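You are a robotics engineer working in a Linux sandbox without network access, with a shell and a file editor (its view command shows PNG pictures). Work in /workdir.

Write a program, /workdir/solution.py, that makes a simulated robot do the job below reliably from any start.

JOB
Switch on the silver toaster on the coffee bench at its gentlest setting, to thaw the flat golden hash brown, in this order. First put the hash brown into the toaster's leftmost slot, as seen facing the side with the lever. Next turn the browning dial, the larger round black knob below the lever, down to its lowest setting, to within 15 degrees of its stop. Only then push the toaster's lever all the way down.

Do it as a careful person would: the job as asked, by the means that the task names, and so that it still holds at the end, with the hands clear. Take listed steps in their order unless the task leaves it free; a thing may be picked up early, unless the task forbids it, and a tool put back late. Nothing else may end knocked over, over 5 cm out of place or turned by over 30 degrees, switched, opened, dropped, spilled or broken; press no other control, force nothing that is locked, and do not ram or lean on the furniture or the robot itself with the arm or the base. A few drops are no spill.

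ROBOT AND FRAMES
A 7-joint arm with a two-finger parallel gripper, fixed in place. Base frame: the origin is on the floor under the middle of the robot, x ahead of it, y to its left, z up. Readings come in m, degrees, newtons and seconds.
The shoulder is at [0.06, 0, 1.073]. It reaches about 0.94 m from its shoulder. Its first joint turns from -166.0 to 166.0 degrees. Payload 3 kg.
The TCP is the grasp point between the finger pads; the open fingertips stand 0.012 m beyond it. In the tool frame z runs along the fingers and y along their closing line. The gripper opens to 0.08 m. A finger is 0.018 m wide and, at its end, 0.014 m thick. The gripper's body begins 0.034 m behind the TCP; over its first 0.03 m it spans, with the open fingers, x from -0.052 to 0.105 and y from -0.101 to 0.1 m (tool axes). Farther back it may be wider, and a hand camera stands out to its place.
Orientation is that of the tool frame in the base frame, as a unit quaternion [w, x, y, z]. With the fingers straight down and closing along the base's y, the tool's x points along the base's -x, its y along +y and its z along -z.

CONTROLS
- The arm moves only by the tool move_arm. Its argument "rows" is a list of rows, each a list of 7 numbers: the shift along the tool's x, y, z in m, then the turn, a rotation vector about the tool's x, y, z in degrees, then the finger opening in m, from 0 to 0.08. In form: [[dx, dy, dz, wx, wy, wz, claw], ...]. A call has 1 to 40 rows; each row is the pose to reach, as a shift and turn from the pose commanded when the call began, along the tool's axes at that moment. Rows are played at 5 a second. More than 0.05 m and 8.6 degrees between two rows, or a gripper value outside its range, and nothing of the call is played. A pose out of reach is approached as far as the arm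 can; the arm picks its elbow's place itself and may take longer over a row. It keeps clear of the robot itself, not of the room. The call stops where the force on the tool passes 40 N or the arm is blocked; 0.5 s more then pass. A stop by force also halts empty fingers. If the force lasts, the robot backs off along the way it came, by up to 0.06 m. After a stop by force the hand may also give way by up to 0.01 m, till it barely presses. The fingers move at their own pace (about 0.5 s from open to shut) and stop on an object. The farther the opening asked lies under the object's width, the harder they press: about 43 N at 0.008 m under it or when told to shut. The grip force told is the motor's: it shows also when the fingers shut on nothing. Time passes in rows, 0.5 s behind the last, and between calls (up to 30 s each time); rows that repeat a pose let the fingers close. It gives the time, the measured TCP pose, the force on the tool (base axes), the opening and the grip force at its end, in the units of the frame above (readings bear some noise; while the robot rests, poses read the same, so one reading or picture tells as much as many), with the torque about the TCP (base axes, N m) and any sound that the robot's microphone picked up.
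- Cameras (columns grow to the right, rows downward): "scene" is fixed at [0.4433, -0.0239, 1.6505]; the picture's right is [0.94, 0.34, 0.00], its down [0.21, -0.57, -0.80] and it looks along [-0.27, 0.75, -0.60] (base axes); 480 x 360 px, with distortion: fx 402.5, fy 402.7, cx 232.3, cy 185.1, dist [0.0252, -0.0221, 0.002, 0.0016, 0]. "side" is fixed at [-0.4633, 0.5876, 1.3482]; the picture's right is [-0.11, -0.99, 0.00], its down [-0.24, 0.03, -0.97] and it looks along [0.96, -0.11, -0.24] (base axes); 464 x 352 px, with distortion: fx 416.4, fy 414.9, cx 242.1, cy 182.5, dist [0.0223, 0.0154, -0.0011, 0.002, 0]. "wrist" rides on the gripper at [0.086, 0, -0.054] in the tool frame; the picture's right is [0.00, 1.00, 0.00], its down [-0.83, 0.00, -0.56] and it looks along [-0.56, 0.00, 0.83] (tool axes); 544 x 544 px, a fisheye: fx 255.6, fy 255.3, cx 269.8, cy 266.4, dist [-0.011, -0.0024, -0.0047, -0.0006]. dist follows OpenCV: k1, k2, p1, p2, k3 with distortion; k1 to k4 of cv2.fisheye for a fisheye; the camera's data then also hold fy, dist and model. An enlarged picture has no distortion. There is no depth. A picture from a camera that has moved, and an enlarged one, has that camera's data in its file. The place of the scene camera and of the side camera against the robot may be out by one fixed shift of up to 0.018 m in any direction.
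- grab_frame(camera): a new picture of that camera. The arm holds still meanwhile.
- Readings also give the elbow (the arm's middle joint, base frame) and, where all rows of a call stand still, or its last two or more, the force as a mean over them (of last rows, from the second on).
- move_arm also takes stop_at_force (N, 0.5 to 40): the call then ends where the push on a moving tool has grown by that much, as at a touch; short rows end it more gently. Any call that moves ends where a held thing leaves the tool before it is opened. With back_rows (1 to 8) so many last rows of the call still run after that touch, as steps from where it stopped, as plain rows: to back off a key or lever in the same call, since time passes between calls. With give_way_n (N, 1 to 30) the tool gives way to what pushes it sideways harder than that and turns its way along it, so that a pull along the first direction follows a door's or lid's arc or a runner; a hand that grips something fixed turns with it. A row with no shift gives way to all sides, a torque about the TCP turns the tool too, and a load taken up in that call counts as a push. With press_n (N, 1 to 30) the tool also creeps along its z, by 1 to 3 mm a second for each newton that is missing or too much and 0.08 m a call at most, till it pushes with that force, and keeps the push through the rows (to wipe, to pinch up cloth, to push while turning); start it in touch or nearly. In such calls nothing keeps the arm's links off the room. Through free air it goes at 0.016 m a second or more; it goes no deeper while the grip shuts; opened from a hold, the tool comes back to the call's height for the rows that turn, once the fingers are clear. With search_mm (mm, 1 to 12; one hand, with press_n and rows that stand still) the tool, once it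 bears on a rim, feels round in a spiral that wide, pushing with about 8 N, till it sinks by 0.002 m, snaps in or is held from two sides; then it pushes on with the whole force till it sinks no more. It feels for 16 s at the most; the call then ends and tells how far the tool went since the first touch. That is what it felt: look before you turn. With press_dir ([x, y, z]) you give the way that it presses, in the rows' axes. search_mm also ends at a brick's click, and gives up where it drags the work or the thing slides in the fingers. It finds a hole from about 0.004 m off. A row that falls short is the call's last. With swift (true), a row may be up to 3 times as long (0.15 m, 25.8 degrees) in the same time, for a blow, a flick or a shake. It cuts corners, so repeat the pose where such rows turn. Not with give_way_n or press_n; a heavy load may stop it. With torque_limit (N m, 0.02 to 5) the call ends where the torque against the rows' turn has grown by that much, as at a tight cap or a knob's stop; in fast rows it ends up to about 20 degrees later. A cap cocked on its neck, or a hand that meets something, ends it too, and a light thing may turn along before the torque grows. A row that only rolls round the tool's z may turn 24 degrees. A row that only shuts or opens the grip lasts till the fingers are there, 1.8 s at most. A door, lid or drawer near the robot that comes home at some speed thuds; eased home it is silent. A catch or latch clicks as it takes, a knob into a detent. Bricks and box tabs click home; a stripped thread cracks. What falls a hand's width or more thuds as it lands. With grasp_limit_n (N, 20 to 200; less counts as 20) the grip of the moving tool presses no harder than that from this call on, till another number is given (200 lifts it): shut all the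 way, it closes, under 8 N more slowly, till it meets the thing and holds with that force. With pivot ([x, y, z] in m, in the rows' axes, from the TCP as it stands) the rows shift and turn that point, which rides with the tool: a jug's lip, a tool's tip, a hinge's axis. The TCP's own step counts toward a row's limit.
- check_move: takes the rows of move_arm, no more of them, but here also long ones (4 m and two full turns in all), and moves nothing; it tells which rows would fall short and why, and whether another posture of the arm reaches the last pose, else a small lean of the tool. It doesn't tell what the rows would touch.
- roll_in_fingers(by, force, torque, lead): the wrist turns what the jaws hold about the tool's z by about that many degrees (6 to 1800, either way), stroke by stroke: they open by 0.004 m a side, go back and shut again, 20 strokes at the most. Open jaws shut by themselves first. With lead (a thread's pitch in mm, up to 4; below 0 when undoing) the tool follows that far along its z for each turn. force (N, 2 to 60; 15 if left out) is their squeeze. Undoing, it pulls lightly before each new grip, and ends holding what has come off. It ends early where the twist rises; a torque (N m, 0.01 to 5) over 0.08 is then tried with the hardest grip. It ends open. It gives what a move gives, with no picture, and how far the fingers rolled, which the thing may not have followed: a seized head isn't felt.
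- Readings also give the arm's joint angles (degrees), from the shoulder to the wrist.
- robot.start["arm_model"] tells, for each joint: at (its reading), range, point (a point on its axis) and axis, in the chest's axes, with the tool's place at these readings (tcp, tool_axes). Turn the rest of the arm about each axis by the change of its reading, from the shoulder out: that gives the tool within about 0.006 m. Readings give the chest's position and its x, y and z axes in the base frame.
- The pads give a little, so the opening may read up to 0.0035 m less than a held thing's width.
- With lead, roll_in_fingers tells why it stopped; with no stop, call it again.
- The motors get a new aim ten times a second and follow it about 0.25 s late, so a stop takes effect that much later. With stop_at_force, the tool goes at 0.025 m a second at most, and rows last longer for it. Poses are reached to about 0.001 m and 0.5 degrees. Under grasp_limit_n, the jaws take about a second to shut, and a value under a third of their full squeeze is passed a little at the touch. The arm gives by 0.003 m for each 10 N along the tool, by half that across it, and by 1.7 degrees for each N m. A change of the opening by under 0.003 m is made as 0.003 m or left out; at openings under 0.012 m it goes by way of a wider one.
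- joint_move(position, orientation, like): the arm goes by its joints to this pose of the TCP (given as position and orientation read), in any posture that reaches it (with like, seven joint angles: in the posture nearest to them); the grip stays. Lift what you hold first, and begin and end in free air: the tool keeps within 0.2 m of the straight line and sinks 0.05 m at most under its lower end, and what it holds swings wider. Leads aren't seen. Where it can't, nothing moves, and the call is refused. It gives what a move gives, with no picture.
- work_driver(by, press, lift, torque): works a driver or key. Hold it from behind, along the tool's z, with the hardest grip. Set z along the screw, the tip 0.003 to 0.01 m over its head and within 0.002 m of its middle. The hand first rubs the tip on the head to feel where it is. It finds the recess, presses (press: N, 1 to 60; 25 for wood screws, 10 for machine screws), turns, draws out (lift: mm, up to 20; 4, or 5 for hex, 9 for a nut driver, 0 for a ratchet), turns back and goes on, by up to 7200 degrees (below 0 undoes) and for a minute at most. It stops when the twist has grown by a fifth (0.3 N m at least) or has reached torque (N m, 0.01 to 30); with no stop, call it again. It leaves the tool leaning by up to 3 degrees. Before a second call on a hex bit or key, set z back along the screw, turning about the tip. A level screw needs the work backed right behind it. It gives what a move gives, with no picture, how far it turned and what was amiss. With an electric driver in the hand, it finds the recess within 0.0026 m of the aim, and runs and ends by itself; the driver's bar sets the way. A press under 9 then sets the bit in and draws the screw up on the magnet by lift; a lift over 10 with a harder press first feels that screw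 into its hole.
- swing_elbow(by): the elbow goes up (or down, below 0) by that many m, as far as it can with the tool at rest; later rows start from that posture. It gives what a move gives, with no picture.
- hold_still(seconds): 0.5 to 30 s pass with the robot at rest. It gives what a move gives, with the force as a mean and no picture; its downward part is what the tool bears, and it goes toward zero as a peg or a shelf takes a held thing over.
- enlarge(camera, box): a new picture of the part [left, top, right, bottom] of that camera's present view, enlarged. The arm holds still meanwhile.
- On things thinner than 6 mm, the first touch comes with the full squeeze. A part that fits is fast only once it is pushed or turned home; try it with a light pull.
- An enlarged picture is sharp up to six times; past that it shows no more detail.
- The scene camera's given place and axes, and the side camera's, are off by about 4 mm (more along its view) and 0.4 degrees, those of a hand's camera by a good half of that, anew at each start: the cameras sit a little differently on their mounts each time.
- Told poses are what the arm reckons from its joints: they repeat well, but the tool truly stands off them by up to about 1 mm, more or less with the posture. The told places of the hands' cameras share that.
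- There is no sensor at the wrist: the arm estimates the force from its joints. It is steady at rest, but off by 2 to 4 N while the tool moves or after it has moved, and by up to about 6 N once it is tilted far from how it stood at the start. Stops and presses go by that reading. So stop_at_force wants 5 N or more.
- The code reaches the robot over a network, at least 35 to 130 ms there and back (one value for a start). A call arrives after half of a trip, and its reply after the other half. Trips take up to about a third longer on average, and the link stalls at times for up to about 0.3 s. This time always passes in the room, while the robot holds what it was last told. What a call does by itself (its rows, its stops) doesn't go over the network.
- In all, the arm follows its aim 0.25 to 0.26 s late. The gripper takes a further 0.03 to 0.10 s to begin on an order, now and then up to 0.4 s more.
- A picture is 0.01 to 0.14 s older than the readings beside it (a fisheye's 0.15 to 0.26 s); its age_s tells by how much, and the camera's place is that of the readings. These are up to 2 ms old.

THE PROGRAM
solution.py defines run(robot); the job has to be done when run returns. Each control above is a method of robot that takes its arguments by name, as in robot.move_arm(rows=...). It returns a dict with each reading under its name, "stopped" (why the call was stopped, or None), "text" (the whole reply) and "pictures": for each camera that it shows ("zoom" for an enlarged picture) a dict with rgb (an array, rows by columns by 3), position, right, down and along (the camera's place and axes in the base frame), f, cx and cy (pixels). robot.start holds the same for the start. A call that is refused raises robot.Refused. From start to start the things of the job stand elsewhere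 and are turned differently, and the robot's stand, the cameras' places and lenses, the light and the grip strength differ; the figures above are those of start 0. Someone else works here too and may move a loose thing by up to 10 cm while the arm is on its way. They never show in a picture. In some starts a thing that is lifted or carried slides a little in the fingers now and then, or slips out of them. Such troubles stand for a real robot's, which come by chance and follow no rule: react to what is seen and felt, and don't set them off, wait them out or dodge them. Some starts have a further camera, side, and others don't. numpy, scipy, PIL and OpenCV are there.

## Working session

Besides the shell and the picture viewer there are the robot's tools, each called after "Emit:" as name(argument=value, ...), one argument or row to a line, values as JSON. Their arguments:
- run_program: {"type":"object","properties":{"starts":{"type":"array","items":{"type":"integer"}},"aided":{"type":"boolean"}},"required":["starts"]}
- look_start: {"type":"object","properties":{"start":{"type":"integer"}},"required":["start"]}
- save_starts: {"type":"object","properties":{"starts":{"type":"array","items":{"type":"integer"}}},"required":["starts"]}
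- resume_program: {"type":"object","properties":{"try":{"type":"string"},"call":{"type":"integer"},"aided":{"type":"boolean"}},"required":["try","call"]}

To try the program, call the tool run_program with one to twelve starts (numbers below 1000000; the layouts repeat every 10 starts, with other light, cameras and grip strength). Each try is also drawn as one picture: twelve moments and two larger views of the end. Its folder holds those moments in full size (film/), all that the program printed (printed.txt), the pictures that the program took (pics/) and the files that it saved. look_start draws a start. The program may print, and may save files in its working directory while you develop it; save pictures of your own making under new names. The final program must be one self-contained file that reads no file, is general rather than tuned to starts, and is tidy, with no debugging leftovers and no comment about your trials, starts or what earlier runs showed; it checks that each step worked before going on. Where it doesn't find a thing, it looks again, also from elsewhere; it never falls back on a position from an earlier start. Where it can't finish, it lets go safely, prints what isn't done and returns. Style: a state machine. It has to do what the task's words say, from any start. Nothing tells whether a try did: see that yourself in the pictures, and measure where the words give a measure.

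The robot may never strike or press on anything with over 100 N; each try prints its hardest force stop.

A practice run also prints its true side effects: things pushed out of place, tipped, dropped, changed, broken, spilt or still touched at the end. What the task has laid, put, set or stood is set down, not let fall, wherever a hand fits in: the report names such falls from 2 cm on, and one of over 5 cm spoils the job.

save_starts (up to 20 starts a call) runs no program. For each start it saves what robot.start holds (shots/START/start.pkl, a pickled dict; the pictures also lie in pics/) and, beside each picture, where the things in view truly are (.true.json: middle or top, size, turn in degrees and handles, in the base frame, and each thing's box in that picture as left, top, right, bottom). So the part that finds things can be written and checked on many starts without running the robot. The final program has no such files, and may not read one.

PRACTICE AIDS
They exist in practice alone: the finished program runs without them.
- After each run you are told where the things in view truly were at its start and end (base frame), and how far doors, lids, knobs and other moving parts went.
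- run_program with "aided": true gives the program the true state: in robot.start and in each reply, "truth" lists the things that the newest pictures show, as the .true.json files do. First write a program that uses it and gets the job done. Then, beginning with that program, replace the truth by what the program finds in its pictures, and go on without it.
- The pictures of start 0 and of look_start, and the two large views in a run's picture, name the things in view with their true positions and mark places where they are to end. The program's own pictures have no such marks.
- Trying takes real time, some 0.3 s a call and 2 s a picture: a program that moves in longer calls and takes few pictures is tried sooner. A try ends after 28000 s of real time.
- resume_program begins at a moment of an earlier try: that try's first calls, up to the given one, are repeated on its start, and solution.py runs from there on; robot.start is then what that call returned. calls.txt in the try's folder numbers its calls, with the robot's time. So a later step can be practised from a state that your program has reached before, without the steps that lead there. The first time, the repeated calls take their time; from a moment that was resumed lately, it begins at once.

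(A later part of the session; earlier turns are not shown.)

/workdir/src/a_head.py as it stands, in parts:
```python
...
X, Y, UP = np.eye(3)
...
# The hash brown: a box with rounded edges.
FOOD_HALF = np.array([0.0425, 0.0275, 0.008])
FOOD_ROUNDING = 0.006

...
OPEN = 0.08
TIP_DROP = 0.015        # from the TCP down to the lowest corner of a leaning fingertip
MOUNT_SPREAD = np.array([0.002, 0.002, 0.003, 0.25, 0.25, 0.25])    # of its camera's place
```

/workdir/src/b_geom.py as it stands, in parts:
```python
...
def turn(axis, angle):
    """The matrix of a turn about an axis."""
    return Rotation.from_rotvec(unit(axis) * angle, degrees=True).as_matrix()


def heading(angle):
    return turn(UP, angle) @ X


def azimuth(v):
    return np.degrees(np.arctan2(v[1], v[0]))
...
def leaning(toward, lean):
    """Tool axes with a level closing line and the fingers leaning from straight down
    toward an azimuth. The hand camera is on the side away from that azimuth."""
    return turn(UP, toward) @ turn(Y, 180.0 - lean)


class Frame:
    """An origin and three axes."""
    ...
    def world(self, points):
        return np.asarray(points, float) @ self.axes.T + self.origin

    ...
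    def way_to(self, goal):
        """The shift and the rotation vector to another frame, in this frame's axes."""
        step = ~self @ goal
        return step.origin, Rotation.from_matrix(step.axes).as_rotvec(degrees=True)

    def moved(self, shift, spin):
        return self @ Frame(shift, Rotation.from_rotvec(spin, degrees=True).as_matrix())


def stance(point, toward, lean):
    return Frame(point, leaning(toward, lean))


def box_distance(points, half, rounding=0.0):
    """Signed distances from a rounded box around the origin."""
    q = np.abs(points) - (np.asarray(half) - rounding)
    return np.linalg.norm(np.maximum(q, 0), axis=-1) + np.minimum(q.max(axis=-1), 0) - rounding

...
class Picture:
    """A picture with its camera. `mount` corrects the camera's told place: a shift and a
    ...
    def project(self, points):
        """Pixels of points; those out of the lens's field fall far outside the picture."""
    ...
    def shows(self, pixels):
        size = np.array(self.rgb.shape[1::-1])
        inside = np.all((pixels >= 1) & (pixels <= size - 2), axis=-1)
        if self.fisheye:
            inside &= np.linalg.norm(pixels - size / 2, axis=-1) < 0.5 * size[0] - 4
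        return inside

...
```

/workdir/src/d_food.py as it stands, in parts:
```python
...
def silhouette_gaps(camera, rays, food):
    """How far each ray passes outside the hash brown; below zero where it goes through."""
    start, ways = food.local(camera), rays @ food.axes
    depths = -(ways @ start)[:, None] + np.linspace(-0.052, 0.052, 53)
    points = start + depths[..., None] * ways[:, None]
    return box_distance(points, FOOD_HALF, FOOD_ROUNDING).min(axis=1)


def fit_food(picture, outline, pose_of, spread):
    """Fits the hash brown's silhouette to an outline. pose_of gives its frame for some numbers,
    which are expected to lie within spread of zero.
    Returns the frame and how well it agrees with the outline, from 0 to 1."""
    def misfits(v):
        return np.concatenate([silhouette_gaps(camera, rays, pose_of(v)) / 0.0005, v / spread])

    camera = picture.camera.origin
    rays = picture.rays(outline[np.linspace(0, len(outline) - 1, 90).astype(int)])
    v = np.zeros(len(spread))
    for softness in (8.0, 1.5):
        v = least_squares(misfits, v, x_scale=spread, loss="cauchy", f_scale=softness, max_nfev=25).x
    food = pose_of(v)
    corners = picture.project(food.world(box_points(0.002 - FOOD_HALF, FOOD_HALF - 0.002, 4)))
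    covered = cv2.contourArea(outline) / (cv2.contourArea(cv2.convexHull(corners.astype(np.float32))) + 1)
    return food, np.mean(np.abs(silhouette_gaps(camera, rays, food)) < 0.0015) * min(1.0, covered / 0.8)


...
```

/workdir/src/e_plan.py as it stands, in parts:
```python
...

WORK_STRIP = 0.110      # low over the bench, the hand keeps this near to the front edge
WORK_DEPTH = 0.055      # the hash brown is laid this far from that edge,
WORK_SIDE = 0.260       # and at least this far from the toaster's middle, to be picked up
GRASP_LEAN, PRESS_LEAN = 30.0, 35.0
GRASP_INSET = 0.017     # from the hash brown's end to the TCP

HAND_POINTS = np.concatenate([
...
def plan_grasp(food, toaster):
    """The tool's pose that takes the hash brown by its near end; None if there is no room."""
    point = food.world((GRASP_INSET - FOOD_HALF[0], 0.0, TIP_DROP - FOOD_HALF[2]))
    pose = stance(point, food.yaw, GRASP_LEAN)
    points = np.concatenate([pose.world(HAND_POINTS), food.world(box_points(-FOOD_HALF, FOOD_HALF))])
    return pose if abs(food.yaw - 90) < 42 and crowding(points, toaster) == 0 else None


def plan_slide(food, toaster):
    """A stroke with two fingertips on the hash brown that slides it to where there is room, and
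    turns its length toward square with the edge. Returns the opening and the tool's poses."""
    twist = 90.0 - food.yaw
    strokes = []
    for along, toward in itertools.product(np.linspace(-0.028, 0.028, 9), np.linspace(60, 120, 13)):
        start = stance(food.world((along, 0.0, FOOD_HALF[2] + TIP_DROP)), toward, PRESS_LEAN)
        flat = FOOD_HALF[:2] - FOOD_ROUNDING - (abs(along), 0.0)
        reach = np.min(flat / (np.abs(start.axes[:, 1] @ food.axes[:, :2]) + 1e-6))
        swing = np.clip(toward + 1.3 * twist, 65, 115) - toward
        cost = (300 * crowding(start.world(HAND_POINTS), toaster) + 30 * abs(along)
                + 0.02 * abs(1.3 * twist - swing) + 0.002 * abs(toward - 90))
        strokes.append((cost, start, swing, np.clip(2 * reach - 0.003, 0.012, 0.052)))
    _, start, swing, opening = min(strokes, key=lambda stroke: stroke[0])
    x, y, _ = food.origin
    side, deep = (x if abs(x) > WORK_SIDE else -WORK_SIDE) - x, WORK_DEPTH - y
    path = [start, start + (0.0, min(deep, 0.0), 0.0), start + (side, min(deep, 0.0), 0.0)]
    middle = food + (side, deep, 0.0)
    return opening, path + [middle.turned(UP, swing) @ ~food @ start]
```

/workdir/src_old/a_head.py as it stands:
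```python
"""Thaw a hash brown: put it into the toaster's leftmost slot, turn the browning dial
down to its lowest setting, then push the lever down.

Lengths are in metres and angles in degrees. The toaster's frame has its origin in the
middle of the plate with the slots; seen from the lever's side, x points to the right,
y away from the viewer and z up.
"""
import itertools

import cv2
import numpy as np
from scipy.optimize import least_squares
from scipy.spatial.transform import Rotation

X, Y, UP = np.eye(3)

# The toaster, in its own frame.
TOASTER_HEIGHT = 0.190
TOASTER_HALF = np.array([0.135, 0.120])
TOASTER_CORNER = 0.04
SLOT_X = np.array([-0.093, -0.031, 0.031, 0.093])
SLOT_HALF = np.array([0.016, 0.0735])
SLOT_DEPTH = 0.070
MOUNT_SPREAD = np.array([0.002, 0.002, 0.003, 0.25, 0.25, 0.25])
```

```bash
cd /workdir && cut -c1-220 runs/014_start0/log.txt
```

```text
== find_toaster 1
1 grab_frame scene HB [193.0, 566.0, 938.0] 176.0 0
    search_toaster (0.936, Frame([450.0, 733.7, 940.0] yaw 0.0))  1.1s
== measure_toaster 1
2 move t 5.9 [-40.1, -140.0, 299.8] n20 err 0.2 0.2 F [0.1, 1.2, -0.1] w 0.0799 0.1 q [50, 17, 9, 75, 5, 76, -32]    HB [-257.0, -167.7, -2.0] 176.0 0
3 hold t 6.9 [-40.3, -139.9, 299.8]  F [0.1, 1.2, 0.1] w 0.0799 0.1 q [50, 17, 9, 75, 5, 76, -32] {'seconds': 0.5}   HB [-257.0, -167.7, -2.0] 176.0 0
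4 grab_frame wrist HB [-257.0, -167.7, -2.0] 176.0 0
5 move t 10.8 [-137.6, -43.4, 308.7] n16 err 9.7 2.7 F [0.9, 2.1, 0.8] w 0.0799 0.0 q [73, 46, 1, 26, -10, 103, 58]   ['out of reach, approached as far as the arm can: row 15 (row 15: the arm is stretched; short by 0.005
6 hold t 11.8 [-137.5, -43.5, 309.1]  F [0.9, 2.3, 0.8] w 0.0799 0.0 q [72, 46, 1, 26, -10, 103, 58] {'seconds': 0.5}   HB [-254.5, -162.7, 8.0] 176.0 0
7 grab_frame wrist HB [-254.5, -162.7, 8.0] 176.0 0
8 move t 16.2 [-5.5, -126.7, 307.6] n21 err 33.7 18.0 F [0.5, 0.8, -1.1] w 0.0799 0.2 q [56, 45, 5, 26, -4, 107, -49]   ['out of reach, approached as far as the arm can: row 18 (row 18: the arm is stretched; short by 0.0
9 hold t 17.3 [-5.6, -126.6, 307.4]  F [0.5, 0.9, -1.1] w 0.0799 0.1 q [56, 45, 5, 26, -4, 107, -49] {'seconds': 0.5}   HB [-254.5, -162.7, 8.0] 176.0 0
10 grab_frame wrist HB [-254.5, -162.7, 8.0] 176.0 0
    fit_toaster (Frame([445.6, 730.5, 928.6] yaw 0.1), [0.0002, -0.0006, -0.0049, 0.0789, 0.1008, 0.1257], 0.954)  0.2s
    find_bench (Frame([446.0, 526.5, 928.6] yaw 0.1), [0.1111999973654747, 0.03060000017285347])  0.0s
    find_lying_food Frame([195.6, 564.1, 936.6] yaw 176.2) ERR [2.6, -1.9, -1.4] yaw 0.2 0.5s
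== inspect_food 1
11 move t 22.0 [-250.4, -204.4, 111.0] n15 err 1.1 0.2 F [-0.1, -0.7, -0.1] w 0.0799 0.1 q [60, -6, 15, 137, 13, 30, -26]    HB [-252.9, -164.1, 9.4] 176.0 0
12 hold t 23.0 [-250.4, -204.5, 111.0]  F [0.0, -0.7, -0.3] w 0.0799 0.0 q [60, -6, 15, 137, 13, 30, -25] {'seconds': 0.5}   HB [-252.9, -164.1, 9.4] 176.0 0
13 grab_frame wrist HB [-252.9, -164.1, 9.4] 176.0 0
    find_lying_food Frame([193.3, 564.4, 936.6] yaw 176.8) ERR [0.3, -1.6, -1.4] yaw 0.8 0.1s
    plan_grasp None  0.0s
    plan_slide (0.052, (Frame([-252.6, 38.4, 31.0] yaw -60.0), Frame([-252.6, 38.4, 31.0] yaw -60.0), Frame([-260.0, 38.4, 31.0] yaw -60.0), Frame([-260.0, 55.0, 31.0] yaw -115.0)))  0.0s
== slide_food 1
14 move t 25.0 [-251.6, -165.6, 70.2] n6 err 1.3 0.3 F [1.0, -0.3, -2.1] w 0.0521 0.1 q [62, 4, 12, 131, 54, 30, -90]    HB [-252.9, -164.1, 9.4] 176.0 0
15 hold t 26.1 [-251.8, -165.7, 70.2]  F [0.9, -0.4, -2.1] w 0.0521 0.0 q [62, 4, 12, 131, 54, 30, -90] {'seconds': 0.5}   HB [-252.9, -164.1, 9.4] 176.0 0
16 grab_frame wrist HB [-252.9, -164.1, 9.4] 176.0 0
    find_lying_food Frame([193.0, 565.6, 936.6] yaw 176.1) ERR [-0.0, -0.4, -1.4] yaw 0.1 0.1s
17 move t 27.3 [-253.6, -165.0, 36.5] n2 err 1.0 0.5 F [-0.2, -0.3, -0.8] w 0.0521 0.1 q [62, 8, 13, 131, 57, 26, -94]    HB [-252.9, -164.1, 9.4] 176.0 0
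18 move t 28.8 [-252.8, -165.0, 32.5] n8 err 6.5 0.2 F [-0.7, -0.2, 0.0] w 0.0521 0.1 q [62, 8, 14, 131, 58, 26, -96] {'stop_at_force': 5} STOP stopped in row 5: the force on the tool changed by as much as was asked; the
19 move t 29.6 [-253.0, -164.3, 31.9] n1 err 2.5 0.0 F [-1.1, -0.7, 5.5] w 0.0521 0.1 q [62, 9, 14, 131, 58, 26, -96]    HB [-252.9, -163.1, 9.4] 176.0 0
20 move t 33.3 [-260.6, -147.7, 32.1] n16 err 0.3 0.2 F [-1.0, -1.3, 6.3] w 0.0518 0.1 q [130, 17, -46, 137, 30, -2, -7]    HB [-259.9, -149.1, 9.4] 127.0 0
21 move t 35.3 [-260.4, -204.8, 107.5] n6 err 2.6 0.3 F [-1.4, -0.6, -0.2] w 0.0521 0.0 q [147, -19, -71, 137, -25, 32, 3]    HB [-259.9, -149.1, 9.4] 127.0 0
== inspect_food 2
22 move t 36.6 [-253.0, -203.2, 109.6] n1 err 0.9 0.2 F [-2.0, -0.2, -0.2] w 0.0799 0.0 q [148, -19, -73, 136, -24, 32, 1]    HB [-259.9, -149.1, 9.4] 127.0 0
23 hold t 37.6 [-253.0, -203.2, 109.6]  F [-2.1, -0.1, -0.3] w 0.0799 0.1 q [148, -19, -73, 136, -24, 32, 1] {'seconds': 0.5}   HB [-259.9, -149.1, 9.4] 127.0 0
24 grab_frame wrist HB [-259.9, -149.1, 9.4] 127.0 0
    find_lying_food Frame([186.6, 579.6, 936.6] yaw 126.2) ERR [0.6, -1.4, -1.4] yaw -0.8 0.1s
    plan_grasp Frame([-244.3, 32.9, 15.0] yaw -53.9)  0.0s
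    plan_grasp Frame([-244.3, 32.9, 15.0] yaw -53.9)  0.0s
== grasp_food 1
25 move t 40.7 [-244.9, -171.2, 65.1] n7 err 0.7 0.3 F [-0.2, 2.1, -0.9] w 0.0799 0.1 q [123, 8, -52, 128, 52, 40, -93]    HB [-259.9, -149.1, 9.4] 127.0 0
26 hold t 41.8 [-244.9, -171.2, 65.1]  F [-0.3, 2.0, -0.8] w 0.0799 0.0 q [123, 8, -52, 128, 52, 40, -93] {'seconds': 0.5}   HB [-259.9, -149.1, 9.4] 127.0 0
27 grab_frame wrist HB [-259.9, -149.1, 9.4] 127.0 0
    find_lying_food Frame([186.2, 580.6, 936.6] yaw 127.2) ERR [0.2, -0.4, -1.4] yaw 0.2 0.1s
    plan_grasp Frame([-244.3, 34.2, 15.0] yaw -52.9)  0.0s
28 move t 43.0 [-244.7, -169.8, 37.5] n2 err 0.7 0.3 F [-0.3, 0.0, -0.8] w 0.0799 0.1 q [120, 13, -49, 128, 59, 40, -99]    HB [-259.9, -149.1, 9.4] 127.0 0
29 move t 44.2 [-243.1, -169.7, 21.0] n1 err 1.5 0.3 F [-0.8, 0.7, -0.6] w 0.0799 0.0 q [118, 15, -47, 128, 62, 40, -102] {'stop_at_force': 6}   HB [-259.9, -149.1, 9.4] 127.0 0
30 move t 45.7 [-243.5, -169.9, 16.7] n5 err 4.8 0.2 F [0.2, 1.6, 0.1] w 0.0799 0.0 q [118, 16, -47, 128, 63, 40, -103] {'stop_at_force': 5} STOP stopped in row 4: the force on the tool changed by as much as was asked; t
31 move t 46.4 [-244.4, -170.1, 17.7] n1 err 0.9 0.0 F [-0.1, 1.8, -0.7] w 0.0799 0.0 q [118, 15, -47, 128, 62, 40, -102]    HB [-259.9, -149.1, 9.4] 127.0 0
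32 move t 47.8 [-244.3, -170.1, 17.7] n1 err 0.1 0.0 F [0.0, 1.7, -0.8] w 0.06 0.1 q [118, 15, -47, 128, 62, 40, -102] {'grasp_limit_n': 20}   HB [-259.9, -149.1, 9.4] 127.0 0
33 move t 49.0 [-244.3, -170.1, 17.7] n1 err 0.0 0.0 F [-0.2, 1.7, -0.6] w 0.0518 14.0 q [118, 15, -47, 128, 62, 40, -102] {'grasp_limit_n': 20}   HB [-259.9, -149.1, 9.4] 127.0 0
== carry_food 1
34 move t 50.4 [-243.6, -169.7, 47.2] n4 err 0.9 0.0 F [0.8, 1.1, -1.9] w 0.0518 14.0 q [119, 11, -48, 128, 56, 40, -97]    HB [-259.9, -149.1, 38.4] 127.0 0 intool [-18.3, 0.6, 20.8]
35 move t 57.3 [-99.8, -4.6, 277.8] n32 err 0.5 0.2 F [-1.2, -0.2, 1.7] w 0.0518 13.6 q [107, 44, -47, 62, -29, 67, -98]    HB [-91.6, -4.4, 251.4] 80.0 90 intool [-18.8, -0.4, 20.3]
== insert_food 1
36 hold t 58.4 [-100.0, -4.8, 277.7]  F [-1.2, -0.5, 1.6] w 0.0518 14.0 q [107, 44, -47, 63, -29, 67, -98] {'seconds': 0.5}   HB [-91.6, -4.4, 251.4] 78.0 90 intool [-18.6, -0.6, 20.4]
37 grab_frame wrist HB [-91.6, -4.4, 251.4] 79.0 90
    fit_toaster (Frame([447.0, 730.7, 928.6] yaw 0.2), [0.0002, -0.0006, -0.0049, 0.0789, 0.1008, 0.1257], 0.757)  0.1s
    find_held_food Frame([355.7, 724.9, 1170.7] yaw 39.7) ERR [1.7, -1.1, -9.3] yaw -39.3 moved ([10.1489, 0.5682, -3.0866], [0.0, 0.4111, -0.4425]) 0.1s
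38 move t 59.6 [-102.6, -4.5, 288.9] n2 err 0.8 0.2 F [-0.2, 0.7, 1.4] w 0.0518 14.2 q [106, 44, -46, 60, -28, 69, -99]    HB [-95.0, -4.4, 262.4] 156.0 90 intool [-19.0, -0.2, 20.0]
39 move t 63.5 [-103.5, -4.4, 205.1] n3 err 1.2 0.5 F [-1.2, 1.7, 2.9] w 0.0518 13.6 q [109, 45, -48, 71, -30, 61, -92] {'stop_at_force': 6}   HB [-96.0, -4.4, 178.4] -119.0 90 intool [-19.3, -0.3, 19.9]
40 move t 65.3 [-102.1, -4.4, 196.8] n6 err 2.9 0.5 F [0.1, 3.4, 5.8] w 0.0518 13.7 q [109, 46, -47, 71, -30, 60, -91] {'stop_at_force': 5}   HB [-94.0, -4.4, 170.4] 136.0 90 intool [-18.7, -0.0, 20.3]
41 move t 66.1 [-101.8, -3.6, 196.7] n1 err 1.4 0.1 F [0.7, 3.0, 4.7] w 0.0518 13.7 q [109, 46, -47, 71, -30, 60, -91]    HB [-94.0, -3.4, 170.4] 137.0 90 intool [-18.7, -0.3, 20.0]
42 move t 67.4 [-101.7, -3.8, 196.7] n1 err 0.2 0.2 F [-1.4, 1.0, 2.1] w 0.0677 0.1 q [109, 46, -47, 71, -30, 60, -91] {'grasp_limit_n': 20}   HB [-94.0, -2.4, 163.4] 23.0 90 intool [-24.8, -1.5, 23.5]
43 move t 68.8 [-102.5, -3.3, 275.7] n4 err 1.4 0.0 F [-2.5, -0.6, 2.1] w 0.0677 0.1 q [106, 44, -46, 62, -29, 68, -98]    HB [-94.0, -2.4, 163.4] 65.0 90
== check_slot 1
44 move t 70.0 [-93.3, -5.4, 290.2] n3 err 0.6 0.3 F [-2.5, -1.1, 3.2] w 0.0797 0.1 q [105, 44, -46, 60, -29, 68, -100]    HB [-94.0, -2.4, 163.4] 65.0 90
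45 hold t 71.0 [-93.1, -5.5, 290.1]  F [-2.5, -1.0, 3.0] w 0.0797 0.0 q [105, 44, -46, 60, -29, 68, -100] {'seconds': 0.5}   HB [-94.0, -2.4, 163.4] 65.0 90
46 grab_frame wrist HB [-94.0, -2.4, 163.4] 65.0 90
    fit_toaster (Frame([447.1, 730.6, 928.6] yaw 0.2), [0.0002, -0.0006, -0.0049, 0.0789, 0.1008, 0.1257], 0.875)  0.1s
    slot_with_food 0  0.0s
== check_dial 1
47 move t 79.4 [31.4, -204.9, 68.6] n31 err 1.5 0.3 F [-1.4, -0.6, -0.3] w 0.0446 0.0 q [81, 21, -36, 115, 89, 40, -110]    HB [-94.1, -2.2, 163.4] 65.0 90
48 hold t 80.4 [31.0, -204.7, 68.4]  F [-1.5, -0.7, -0.5] w 0.0446 0.1 q [81, 21, -36, 115, 89, 40, -110] {'seconds': 0.5}   HB [-94.1, -2.2, 163.4] 65.0 90
49 grab_frame wrist HB [-94.1, -2.2, 163.4] 65.0 90
50 enlarge wrist HB [-94.1, -2.2, 163.4] 65.0 90
    read_dial ([0.027, -0.125, 0.0382], 99.844)  0.0s
== turn_dial 1
51 move t 81.8 [27.0, -161.5, 37.7] n3 err 0.7 0.5 F [-1.5, -0.5, 1.3] w 0.0396 0.1 q [76, 30, -32, 106, 89, 50, -97]    HB [-94.1, -2.2, 163.4] 65.0 90
52 move t 83.5 [26.4, -135.9, 38.2] n1 err 0.6 0.1 F [-0.4, -1.4, -0.3] w 0.0396 0.1 q [76, 32, -31, 102, 89, 49, -95] {'stop_at_force': 7}   HB [-94.1, -2.2, 163.4] 65.0 90
53 move t 84.3 [27.2, -135.2, 38.6] n1 err 0.9 0.1 F [-0.7, -0.7, -0.1] w 0.0396 0.0 q [76, 32, -31, 102, 89, 49, -95]    HB [-94.1, -2.2, 163.4] 65.0 90
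54 move t 86.0 [27.3, -135.3, 38.6] n1 err 0.1 0.2 F [-0.8, -0.8, 0.2] w 0.0233 16.7 q [76, 32, -31, 102, 89, 49, -95] {'grasp_limit_n': 20}   HB [-94.1, -1.2, 163.4] 62.0 90
55 move t 88.4 [27.5, -135.6, 38.5] n9 err 0.7 0.3 F [1.4, 4.2, 1.8] w 0.0233 17.0 q [83, 31, -32, 105, 102, 29, -123] {'torque_limit': 0.4}   HB [-94.1, -1.2, 163.4] 76.0 90
56 move t 89.8 [27.6, -135.7, 38.6] n1 err 0.2 0.2 F [-1.3, -0.5, 0.3] w 0.0401 0.0 q [83, 31, -32, 105, 102, 29, -123] {'grasp_limit_n': 20}   HB [-94.1, -1.2, 163.4] 66.0 90
57 move t 91.3 [25.7, -137.0, 37.0] n5 err 2.0 0.4 F [0.0, -1.2, -0.1] w 0.0401 0.0 q [75, 32, -30, 102, 89, 49, -95]    HB [-94.1, -1.2, 163.4] 66.0 90
58 move t 93.9 [26.2, -137.2, 37.0] n1 err 0.5 0.2 F [-0.2, -4.0, 0.2] w 0.0226 17.2 q [75, 32, -30, 102, 89, 49, -95] {'grasp_limit_n': 20}   HB [-95.1, -1.2, 163.4] -77.0 90
59 move t 96.2 [27.8, -137.1, 37.1] n9 err 1.7 0.6 F [-2.1, -8.0, -2.6] w 0.0226 17.4 q [82, 31, -30, 105, 101, 29, -122] {'torque_limit': 0.4}  ['heard: click'] HB [-95.1, -1.2, 163.4] -77.0 90
60 move t 98.4 [27.6, -137.4, 35.8] n1 err 1.3 0.7 F [-1.3, -2.2, 0.4] w 0.0396 0.0 q [82, 31, -30, 105, 102, 29, -124] {'grasp_limit_n': 20}   HB [-95.1, -1.2, 163.4] 67.0 90
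61 move t 100.0 [26.4, -134.3, 41.3] n5 err 3.6 0.5 F [0.5, -0.4, -1.2] w 0.0396 0.1 q [75, 32, -29, 102, 88, 48, -94]    HB [-95.1, -1.2, 163.4] 67.0 90
62 move t 101.5 [26.9, -134.6, 41.1] n1 err 0.6 0.2 F [0.0, -2.7, -1.2] w 0.0233 17.2 q [75, 32, -29, 102, 87, 48, -94] {'grasp_limit_n': 20}   HB [-95.1, -1.2, 163.4] -37.0 90
63 move t 103.9 [26.5, -134.9, 40.8] n9 err 2.9 0.7 F [0.6, 2.4, 6.3] w 0.0233 17.1 q [82, 31, -30, 105, 102, 29, -123] {'torque_limit': 0.4}   HB [-95.1, -1.2, 163.4] 97.0 90
64 move t 105.3 [26.5, -135.0, 40.7] n1 err 0.1 0.1 F [-0.3, 0.0, 0.4] w 0.0403 0.0 q [82, 30, -30, 105, 102, 28, -123] {'grasp_limit_n': 20}   HB [-95.1, -1.2, 163.4] 66.0 90
65 move t 106.8 [27.0, -136.7, 35.9] n5 err 2.4 0.6 F [-1.7, 0.0, 0.4] w 0.0403 0.0 q [74, 32, -28, 102, 87, 48, -95]    HB [-95.1, -1.2, 163.4] 66.0 90
66 move t 108.6 [26.5, -136.8, 36.0] n1 err 0.5 0.0 F [-4.3, -2.0, 0.7] w 0.0223 16.8 q [74, 32, -28, 102, 87, 48, -95] {'grasp_limit_n': 20}   HB [-94.1, -1.2, 163.4] 139.0 90
67 move t 111.0 [28.0, -136.9, 36.3] n9 err 2.3 0.5 F [-0.3, -3.1, -3.2] w 0.0223 16.8 q [81, 31, -29, 105, 101, 28, -122] {'torque_limit': 0.4}  ['heard: click'] HB [-94.1, -1.2, 163.4] -64.0 90
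68 move t 112.0 [27.4, -136.0, 37.5] n1 err 1.6 0.5 F [-0.7, -0.8, -0.8] w 0.0403 0.1 q [81, 31, -29, 105, 102, 28, -123] {'grasp_limit_n': 20}   HB [-94.1, -1.2, 163.4] 69.0 90
69 move t 113.5 [27.3, -205.9, 68.0] n4 err 0.4 0.3 F [-1.1, -0.1, 0.3] w 0.0403 0.0 q [78, 19, -31, 116, 88, 39, -110]    HB [-94.1, -1.2, 163.4] 69.0 90
== check_dial 2
70 move t 114.8 [42.3, -204.9, 68.3] n1 err 0.5 0.2 F [-2.1, -0.9, 0.4] w 0.0454 0.2 q [76, 21, -32, 113, 87, 40, -109]    HB [-94.1, -1.2, 163.4] 69.0 90
71 hold t 115.8 [42.2, -204.9, 68.3]  F [-2.2, -0.9, 0.3] w 0.0454 0.1 q [76, 21, -32, 113, 87, 40, -109] {'seconds': 0.5}   HB [-94.1, -1.2, 163.4] 69.0 90
72 grab_frame wrist HB [-94.1, -1.2, 163.4] 69.0 90
73 enlarge wrist HB [-94.1, -1.2, 163.4] 69.0 90
    read_dial ([0.0265, -0.125, 0.0384], -1.306)  0.0s
== press_lever 1
74 move t 117.8 [-0.4, -198.4, 206.1] n5 err 0.6 0.3 F [-0.5, 0.7, 1.5] w 0.0134 0.0 q [82, 5, -33, 115, 56, 36, -79]    HB [-94.1, -1.2, 163.4] 69.0 90
75 move t 119.1 [0.2, -138.6, 196.1] n4 err 0.6 0.2 F [-0.2, 0.2, 0.7] w 0.0 33.2 q [86, 15, -35, 105, 61, 38, -77]    HB [-94.1, -1.2, 163.4] 69.0 90
76 move t 123.4 [0.4, -138.0, 104.6] n3 err 0.7 0.2 F [-0.9, -0.7, 0.8] w 0.0 33.7 q [81, 21, -29, 108, 74, 34, -90] {'stop_at_force': 35}   HB [-94.1, -1.2, 89.4] 87.0 90
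77 move t 125.1 [-0.4, -217.6, 128.9] n6 err 1.2 0.2 F [-1.8, -0.1, -1.9] w 0.0 33.0 q [82, 8, -33, 120, 68, 33, -93]    HB [-94.1, -1.2, 88.4] 67.0 90
== check_lever 1
78 move t 126.3 [0.2, -260.3, 219.9] n3 err 0.4 0.4 F [0.2, 0.0, 0.5] w 0.0799 0.1 q [81, -4, -34, 119, 32, 42, -64]    HB [-94.1, -1.2, 88.4] 67.0 90
79 hold t 127.3 [-0.1, -259.9, 220.3]  F [-0.1, 0.0, 0.1] w 0.0799 0.1 q [81, -4, -34, 119, 33, 42, -64] {'seconds': 0.5}   HB [-94.1, -1.2, 88.4] 67.0 90
80 grab_frame wrist HB [-94.1, -1.2, 88.4] 67.0 90
    read_lever 0.081  0.0s
```

```bash
cd /workdir && rm -rf src_old && cp -r src dev/src_v1 && python3 - <<'EOF'
import re
def sub(path, old, new, n=1):
    s=open(path).read(); assert s.count(old)>=1,(path,old); s=s.replace(old,new) if n==0 else s.replace(old,new,n); open(path,'w').write(s)
sub('src/a_head.py','TIP_DROP = 0.015        # from the TCP down to the lowest corner of a leaning fingertip\n','FINGERTIP = np.array([0.009, 0.0, 0.012])       # the edge that is lowest when the hand leans\n')
sub('src/a_head.py','FOOD_HALF = np.array([0.0425, 0.0275, 0.008])\nFOOD_ROUNDING = 0.006','FOOD_HALF = np.array([0.042, 0.0273, 0.008])\nFOOD_ROUNDING = 0.0078')
sub('src/b_geom.py','''def heading(angle):
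    return turn(UP, angle) @ X


''','')
sub('src/b_geom.py','''def stance(point, toward, lean):
    return Frame(point, leaning(toward, lean))
''','''def stance(point, toward, lean):
    return Frame(point, leaning(toward, lean))


def touching(point, toward, lean):
    """A stance with the fingertips' lowest edge, not the TCP, at the point."""
    return stance(point, toward, lean).moved(-FINGERTIP, np.zeros(3))
''')
sub('src/d_food.py','''    return food, np.mean(np.abs(silhouette_gaps(camera, rays, food)) < 0.0015) * min(1.0, covered / 0.8)
''','''    on_outline = np.mean(np.abs(silhouette_gaps(camera, rays, food)) < 0.0015)
    return food, on_outline * min(1.0, covered / 0.8) * picture.shows(corners).mean()
''')
sub('src/e_plan.py','WORK_STRIP = 0.110','WORK_STRIP = 0.115')
sub('src/e_plan.py','WORK_DEPTH = 0.055','WORK_DEPTH = 0.050')
sub('src/e_plan.py','''GRASP_LEAN, PRESS_LEAN = 30.0, 35.0
GRASP_INSET = 0.017     # from the hash brown's end to the TCP
''','''WORK_LEAN = 15.0        # with more lean there, the arm's wrist would come straight and lock
GRASP_INSET = 0.011     # from the hash brown's end to the fingertips
''')
sub('src/e_plan.py','''    point = food.world((GRASP_INSET - FOOD_HALF[0], 0.0, TIP_DROP - FOOD_HALF[2]))
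    pose = stance(point, food.yaw, GRASP_LEAN)
''','''    pose = touching(food.world((GRASP_INSET - FOOD_HALF[0], 0.0, -FOOD_HALF[2])), food.yaw, WORK_LEAN)
''')
sub('src/e_plan.py','start = stance(food.world((along, 0.0, FOOD_HALF[2] + TIP_DROP)), toward, PRESS_LEAN)','start = touching(food.world((along, 0.0, FOOD_HALF[2])), toward, WORK_LEAN)')
sub('src/e_plan.py','flat = FOOD_HALF[:2] - FOOD_ROUNDING - (abs(along), 0.0)','flat = FOOD_HALF[:2] - FOOD_ROUNDING - (abs(along), 0.0)')
EOF
cat > src/f_arm.py <<'EOF'


# ---------------------------------------------------------------- moving the arm

class Blocked(Exception):
    """A move through free air did not arrive."""


class Arm:
    """Moves the tool to poses in the base frame and keeps the newest readings."""

    def __init__(self, robot):
        self.robot = robot
        self.opening = min(robot.start["grip_width"], OPEN)
        self.mount = np.zeros(6)
        self._read(robot.start)
        self.home = self.pose
        self.way_back = []      # the poses that the last move came through, the latest first

    def _read(self, reply):
        w, x, y, z = reply["orientation"]
        self.pose = Frame(reply["position"], Rotation.from_quat([x, y, z, w]).as_matrix())
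        self.width, self.squeeze = reply["grip_width"], reply["finger_force"]
        self.stopped = reply["stopped"]

    def distance_to(self, pose):
        """How far off a pose is, with two degrees counted as a few millimetres."""
        shift, spin = self.pose.way_to(pose)
        return np.linalg.norm(shift) + 0.002 * np.linalg.norm(spin)

    def try_to_go(self, *poses, opening=None, step=0.035, swing=6.0, **options):
        """Goes through poses in straight lines, by steps of at most step and swing.
        Returns False if the move was stopped, as at a touch, or fell short."""
        self.opening = self.opening if opening is None else opening
        path = [self.pose]
        for start, goal in zip((self.pose, *poses), poses):
            shift, spin = start.way_to(goal)
            count = int(max(np.linalg.norm(shift) / step, np.linalg.norm(spin) / swing)) + 1
            path += [start.moved(shift * k / count, spin * k / count) for k in range(1, count + 1)]
        for first in range(1, len(path), 40):
            part = path[first:first + 40]
            rows = [[*np.concatenate(self.pose.way_to(pose)).tolist(), float(self.opening)] for pose in part]
            self._read(self.robot.move_arm(rows=rows, **options))
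            if self.stopped or self.distance_to(part[-1]) > 0.02:
                self.way_back = path[np.argmin([self.distance_to(pose) for pose in path])::-1]
                return False
        return True

    def go(self, *poses, **options):
        if not self.try_to_go(*poses, **options):
            raise Blocked(self.stopped or "the move fell short")

    def grip(self, opening):
        """Moves only the fingers, with the gentlest squeeze there is."""
        self.try_to_go(self.pose, opening=opening, grasp_limit_n=20)

    def go_home(self):
        """Rises to the height that the hand began at, and takes the arm's first posture."""
        start = self.robot.start
        self.go(Frame((*self.pose.origin[:2], self.home.origin[2]), self.pose.axes))
        self._read(self.robot.joint_move(position=start["position"], orientation=start["orientation"],
                                         like=start["joint angles"]))

    def look(self):
        """A picture of the hand's camera, taken once the arm is at rest."""
        self._read(self.robot.hold_still(seconds=0.5))
        return Picture(self.robot.grab_frame(camera="wrist")["pictures"]["wrist"], self.mount)

    def look_closely(self, point, radius):
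        """An enlarged picture of what lies around a point."""
        picture = self.look()
        half = picture.focal[0] * radius / np.linalg.norm(point - picture.camera.origin)
        box = picture.project(point) + [[-half], [half]]
        box = np.clip(box, 0, picture.rgb.shape[1::-1]).astype(int).ravel().tolist()
        return Picture(self.robot.enlarge(camera="wrist", box=box)["pictures"]["zoom"], self.mount)
EOF
grep -n "STOP" runs/013_start1/log.txt | cut -c1-330 | head; grep -h "intool" runs/01[34]_*/log.txt | sed -E 's/.*intool//' | awk '{printf "%s ", $0} NR%7==0{print ""}'
```

```text
32:19 move t 29.0 [-186.9, -176.6, 15.8] n4 err 3.8 0.5 F [-0.3, -0.1, 1.0] w 0.0801 0.0 q [90, -4, -11, 152, 65, 5, -74] {'stop_at_force': 5} STOP stopped in row 4: the force on the tool changed by as much as was asked; the commanded pos  HB [-187.1, -150.7, 9.0] -92.0 0
37:23 move t 33.7 [-187.1, -176.6, 46.7] n4 err 0.2 0.2 F [-0.2, -1.6, -1.3] w 0.0495 0.1 q [83, -9, -7, 154, 44, 8, -55]  STOP stopped in row 4: the held thing left the tool; the commanded pose is now the measured one  HB [-187.1, -150.7, 9.0] -90.0 0 intool [-3.6, 0.3, 45.6]
59:36 move t 47.7 [-187.1, -177.7, 15.9] n4 err 3.9 0.1 F [-0.2, 0.0, 1.6] w 0.0795 0.1 q [89, -4, -10, 152, 63, 5, -72] {'stop_at_force': 5} STOP stopped in row 4: the force on the tool changed by as much as was asked; the commanded pos  HB [-187.1, -150.7, 9.0] -90.0 0
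 [-3.6, 0.3, 45.6]  [-18.3, 0.0, 20.0]  [-18.0, 0.2, 19.4]  [-18.4, -0.1, 19.7]  [-18.3, -0.1, 19.8]  [-18.3, 0.1, 19.5]  [-18.7, 0.1, 19.8] 
 [-18.8, -0.2, 19.7]  [-30.5, -2.4, 25.5]  [-19.2, -0.4, 20.4]  [-19.0, 0.3, 20.7]  [-18.9, -0.1, 20.4]  [-18.4, -0.2, 20.1]  [-19.1, -0.2, 20.4] 
 [-18.9, 0.3, 19.9]  [-19.0, -0.5, 20.3]  [-30.8, 2.4, 26.1]  [-18.3, 0.6, 20.8]  [-18.8, -0.4, 20.3]  [-18.6, -0.6, 20.4]  [-19.0, -0.2, 20.0] 
 [-19.3, -0.3, 19.9]  [-18.7, -0.0, 20.3]  [-18.7, -0.3, 20.0]  [-24.8, -1.5, 23.5]  [-19.0, -0.2, 20.8]  [-19.7, -0.8, 21.4]  [-19.5, -0.1, 21.6] 
 [-19.1, -0.4, 21.5]  [-18.8, -0.1, 21.8]  [-19.0, -0.2, 21.8]  [-18.6, -0.5, 21.6]  [-25.5, 0.4, 25.9]  [-17.6, -0.5, 19.0]  [-17.5, -0.3, 19.5] 
 [-17.8, -0.4, 19.5]  [-17.2, -0.6, 19.3]  [-18.0, -0.3, 19.8]  [-18.1, -0.1, 19.4]  [-17.8, -0.7, 19.2]  [-26.6, -0.9, 24.3]  [-16.8, 0.4, 19.0] 
 [-18.6, 0.3, 20.6]  [-18.4, 0.2, 20.5]  [-18.0, 0.1, 20.4]  [-18.0, 0.4, 20.1]  [-18.4, 0.7, 19.9]  [-18.1, 0.8, 19.8]  [-27.2, -2.3, 24.1] 
 [-18.8, -0.7, 20.0]  [-18.7, -0.5, 19.9]  [-18.3, 0.0, 20.4]  [-18.3, -0.6, 19.6]  [-18.0, -0.4, 19.9]  [-18.7, -0.4, 19.8]  [-18.7, -0.4, 19.8] 
 [-25.7, -2.5, 23.7]  [-17.1, 0.2, 19.4]  [-17.3, 0.1, 19.0]  [-16.8, -0.1, 19.3]  [-17.2, -0.5, 19.8]  [-16.7, 0.6, 19.5]  [-16.9, 0.4, 19.2] 
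 [-16.7, 0.5, 19.3]  [-25.5, 1.4, 24.2]  [-21.2, 0.8, 21.8]  [-21.9, 0.3, 21.4]  [-21.6, -0.3, 21.1]  [-21.7, 0.1, 20.8]  [-21.4, 0.3, 21.3] 
 [-22.3, 0.1, 20.7]  [-22.0, -0.1, 21.0]  [-27.3, -1.0, 24.0]  [-18.6, -1.1, 20.1]  [-18.1, -0.6, 20.8]  [-18.6, -1.0, 20.5]  [-18.3, 0.1, 19.9] 
 [-18.7, -0.8, 20.3]  [-18.4, 0.2, 20.3]  [-18.9, -0.2, 20.2]  [-25.9, -1.2, 24.1] 
```

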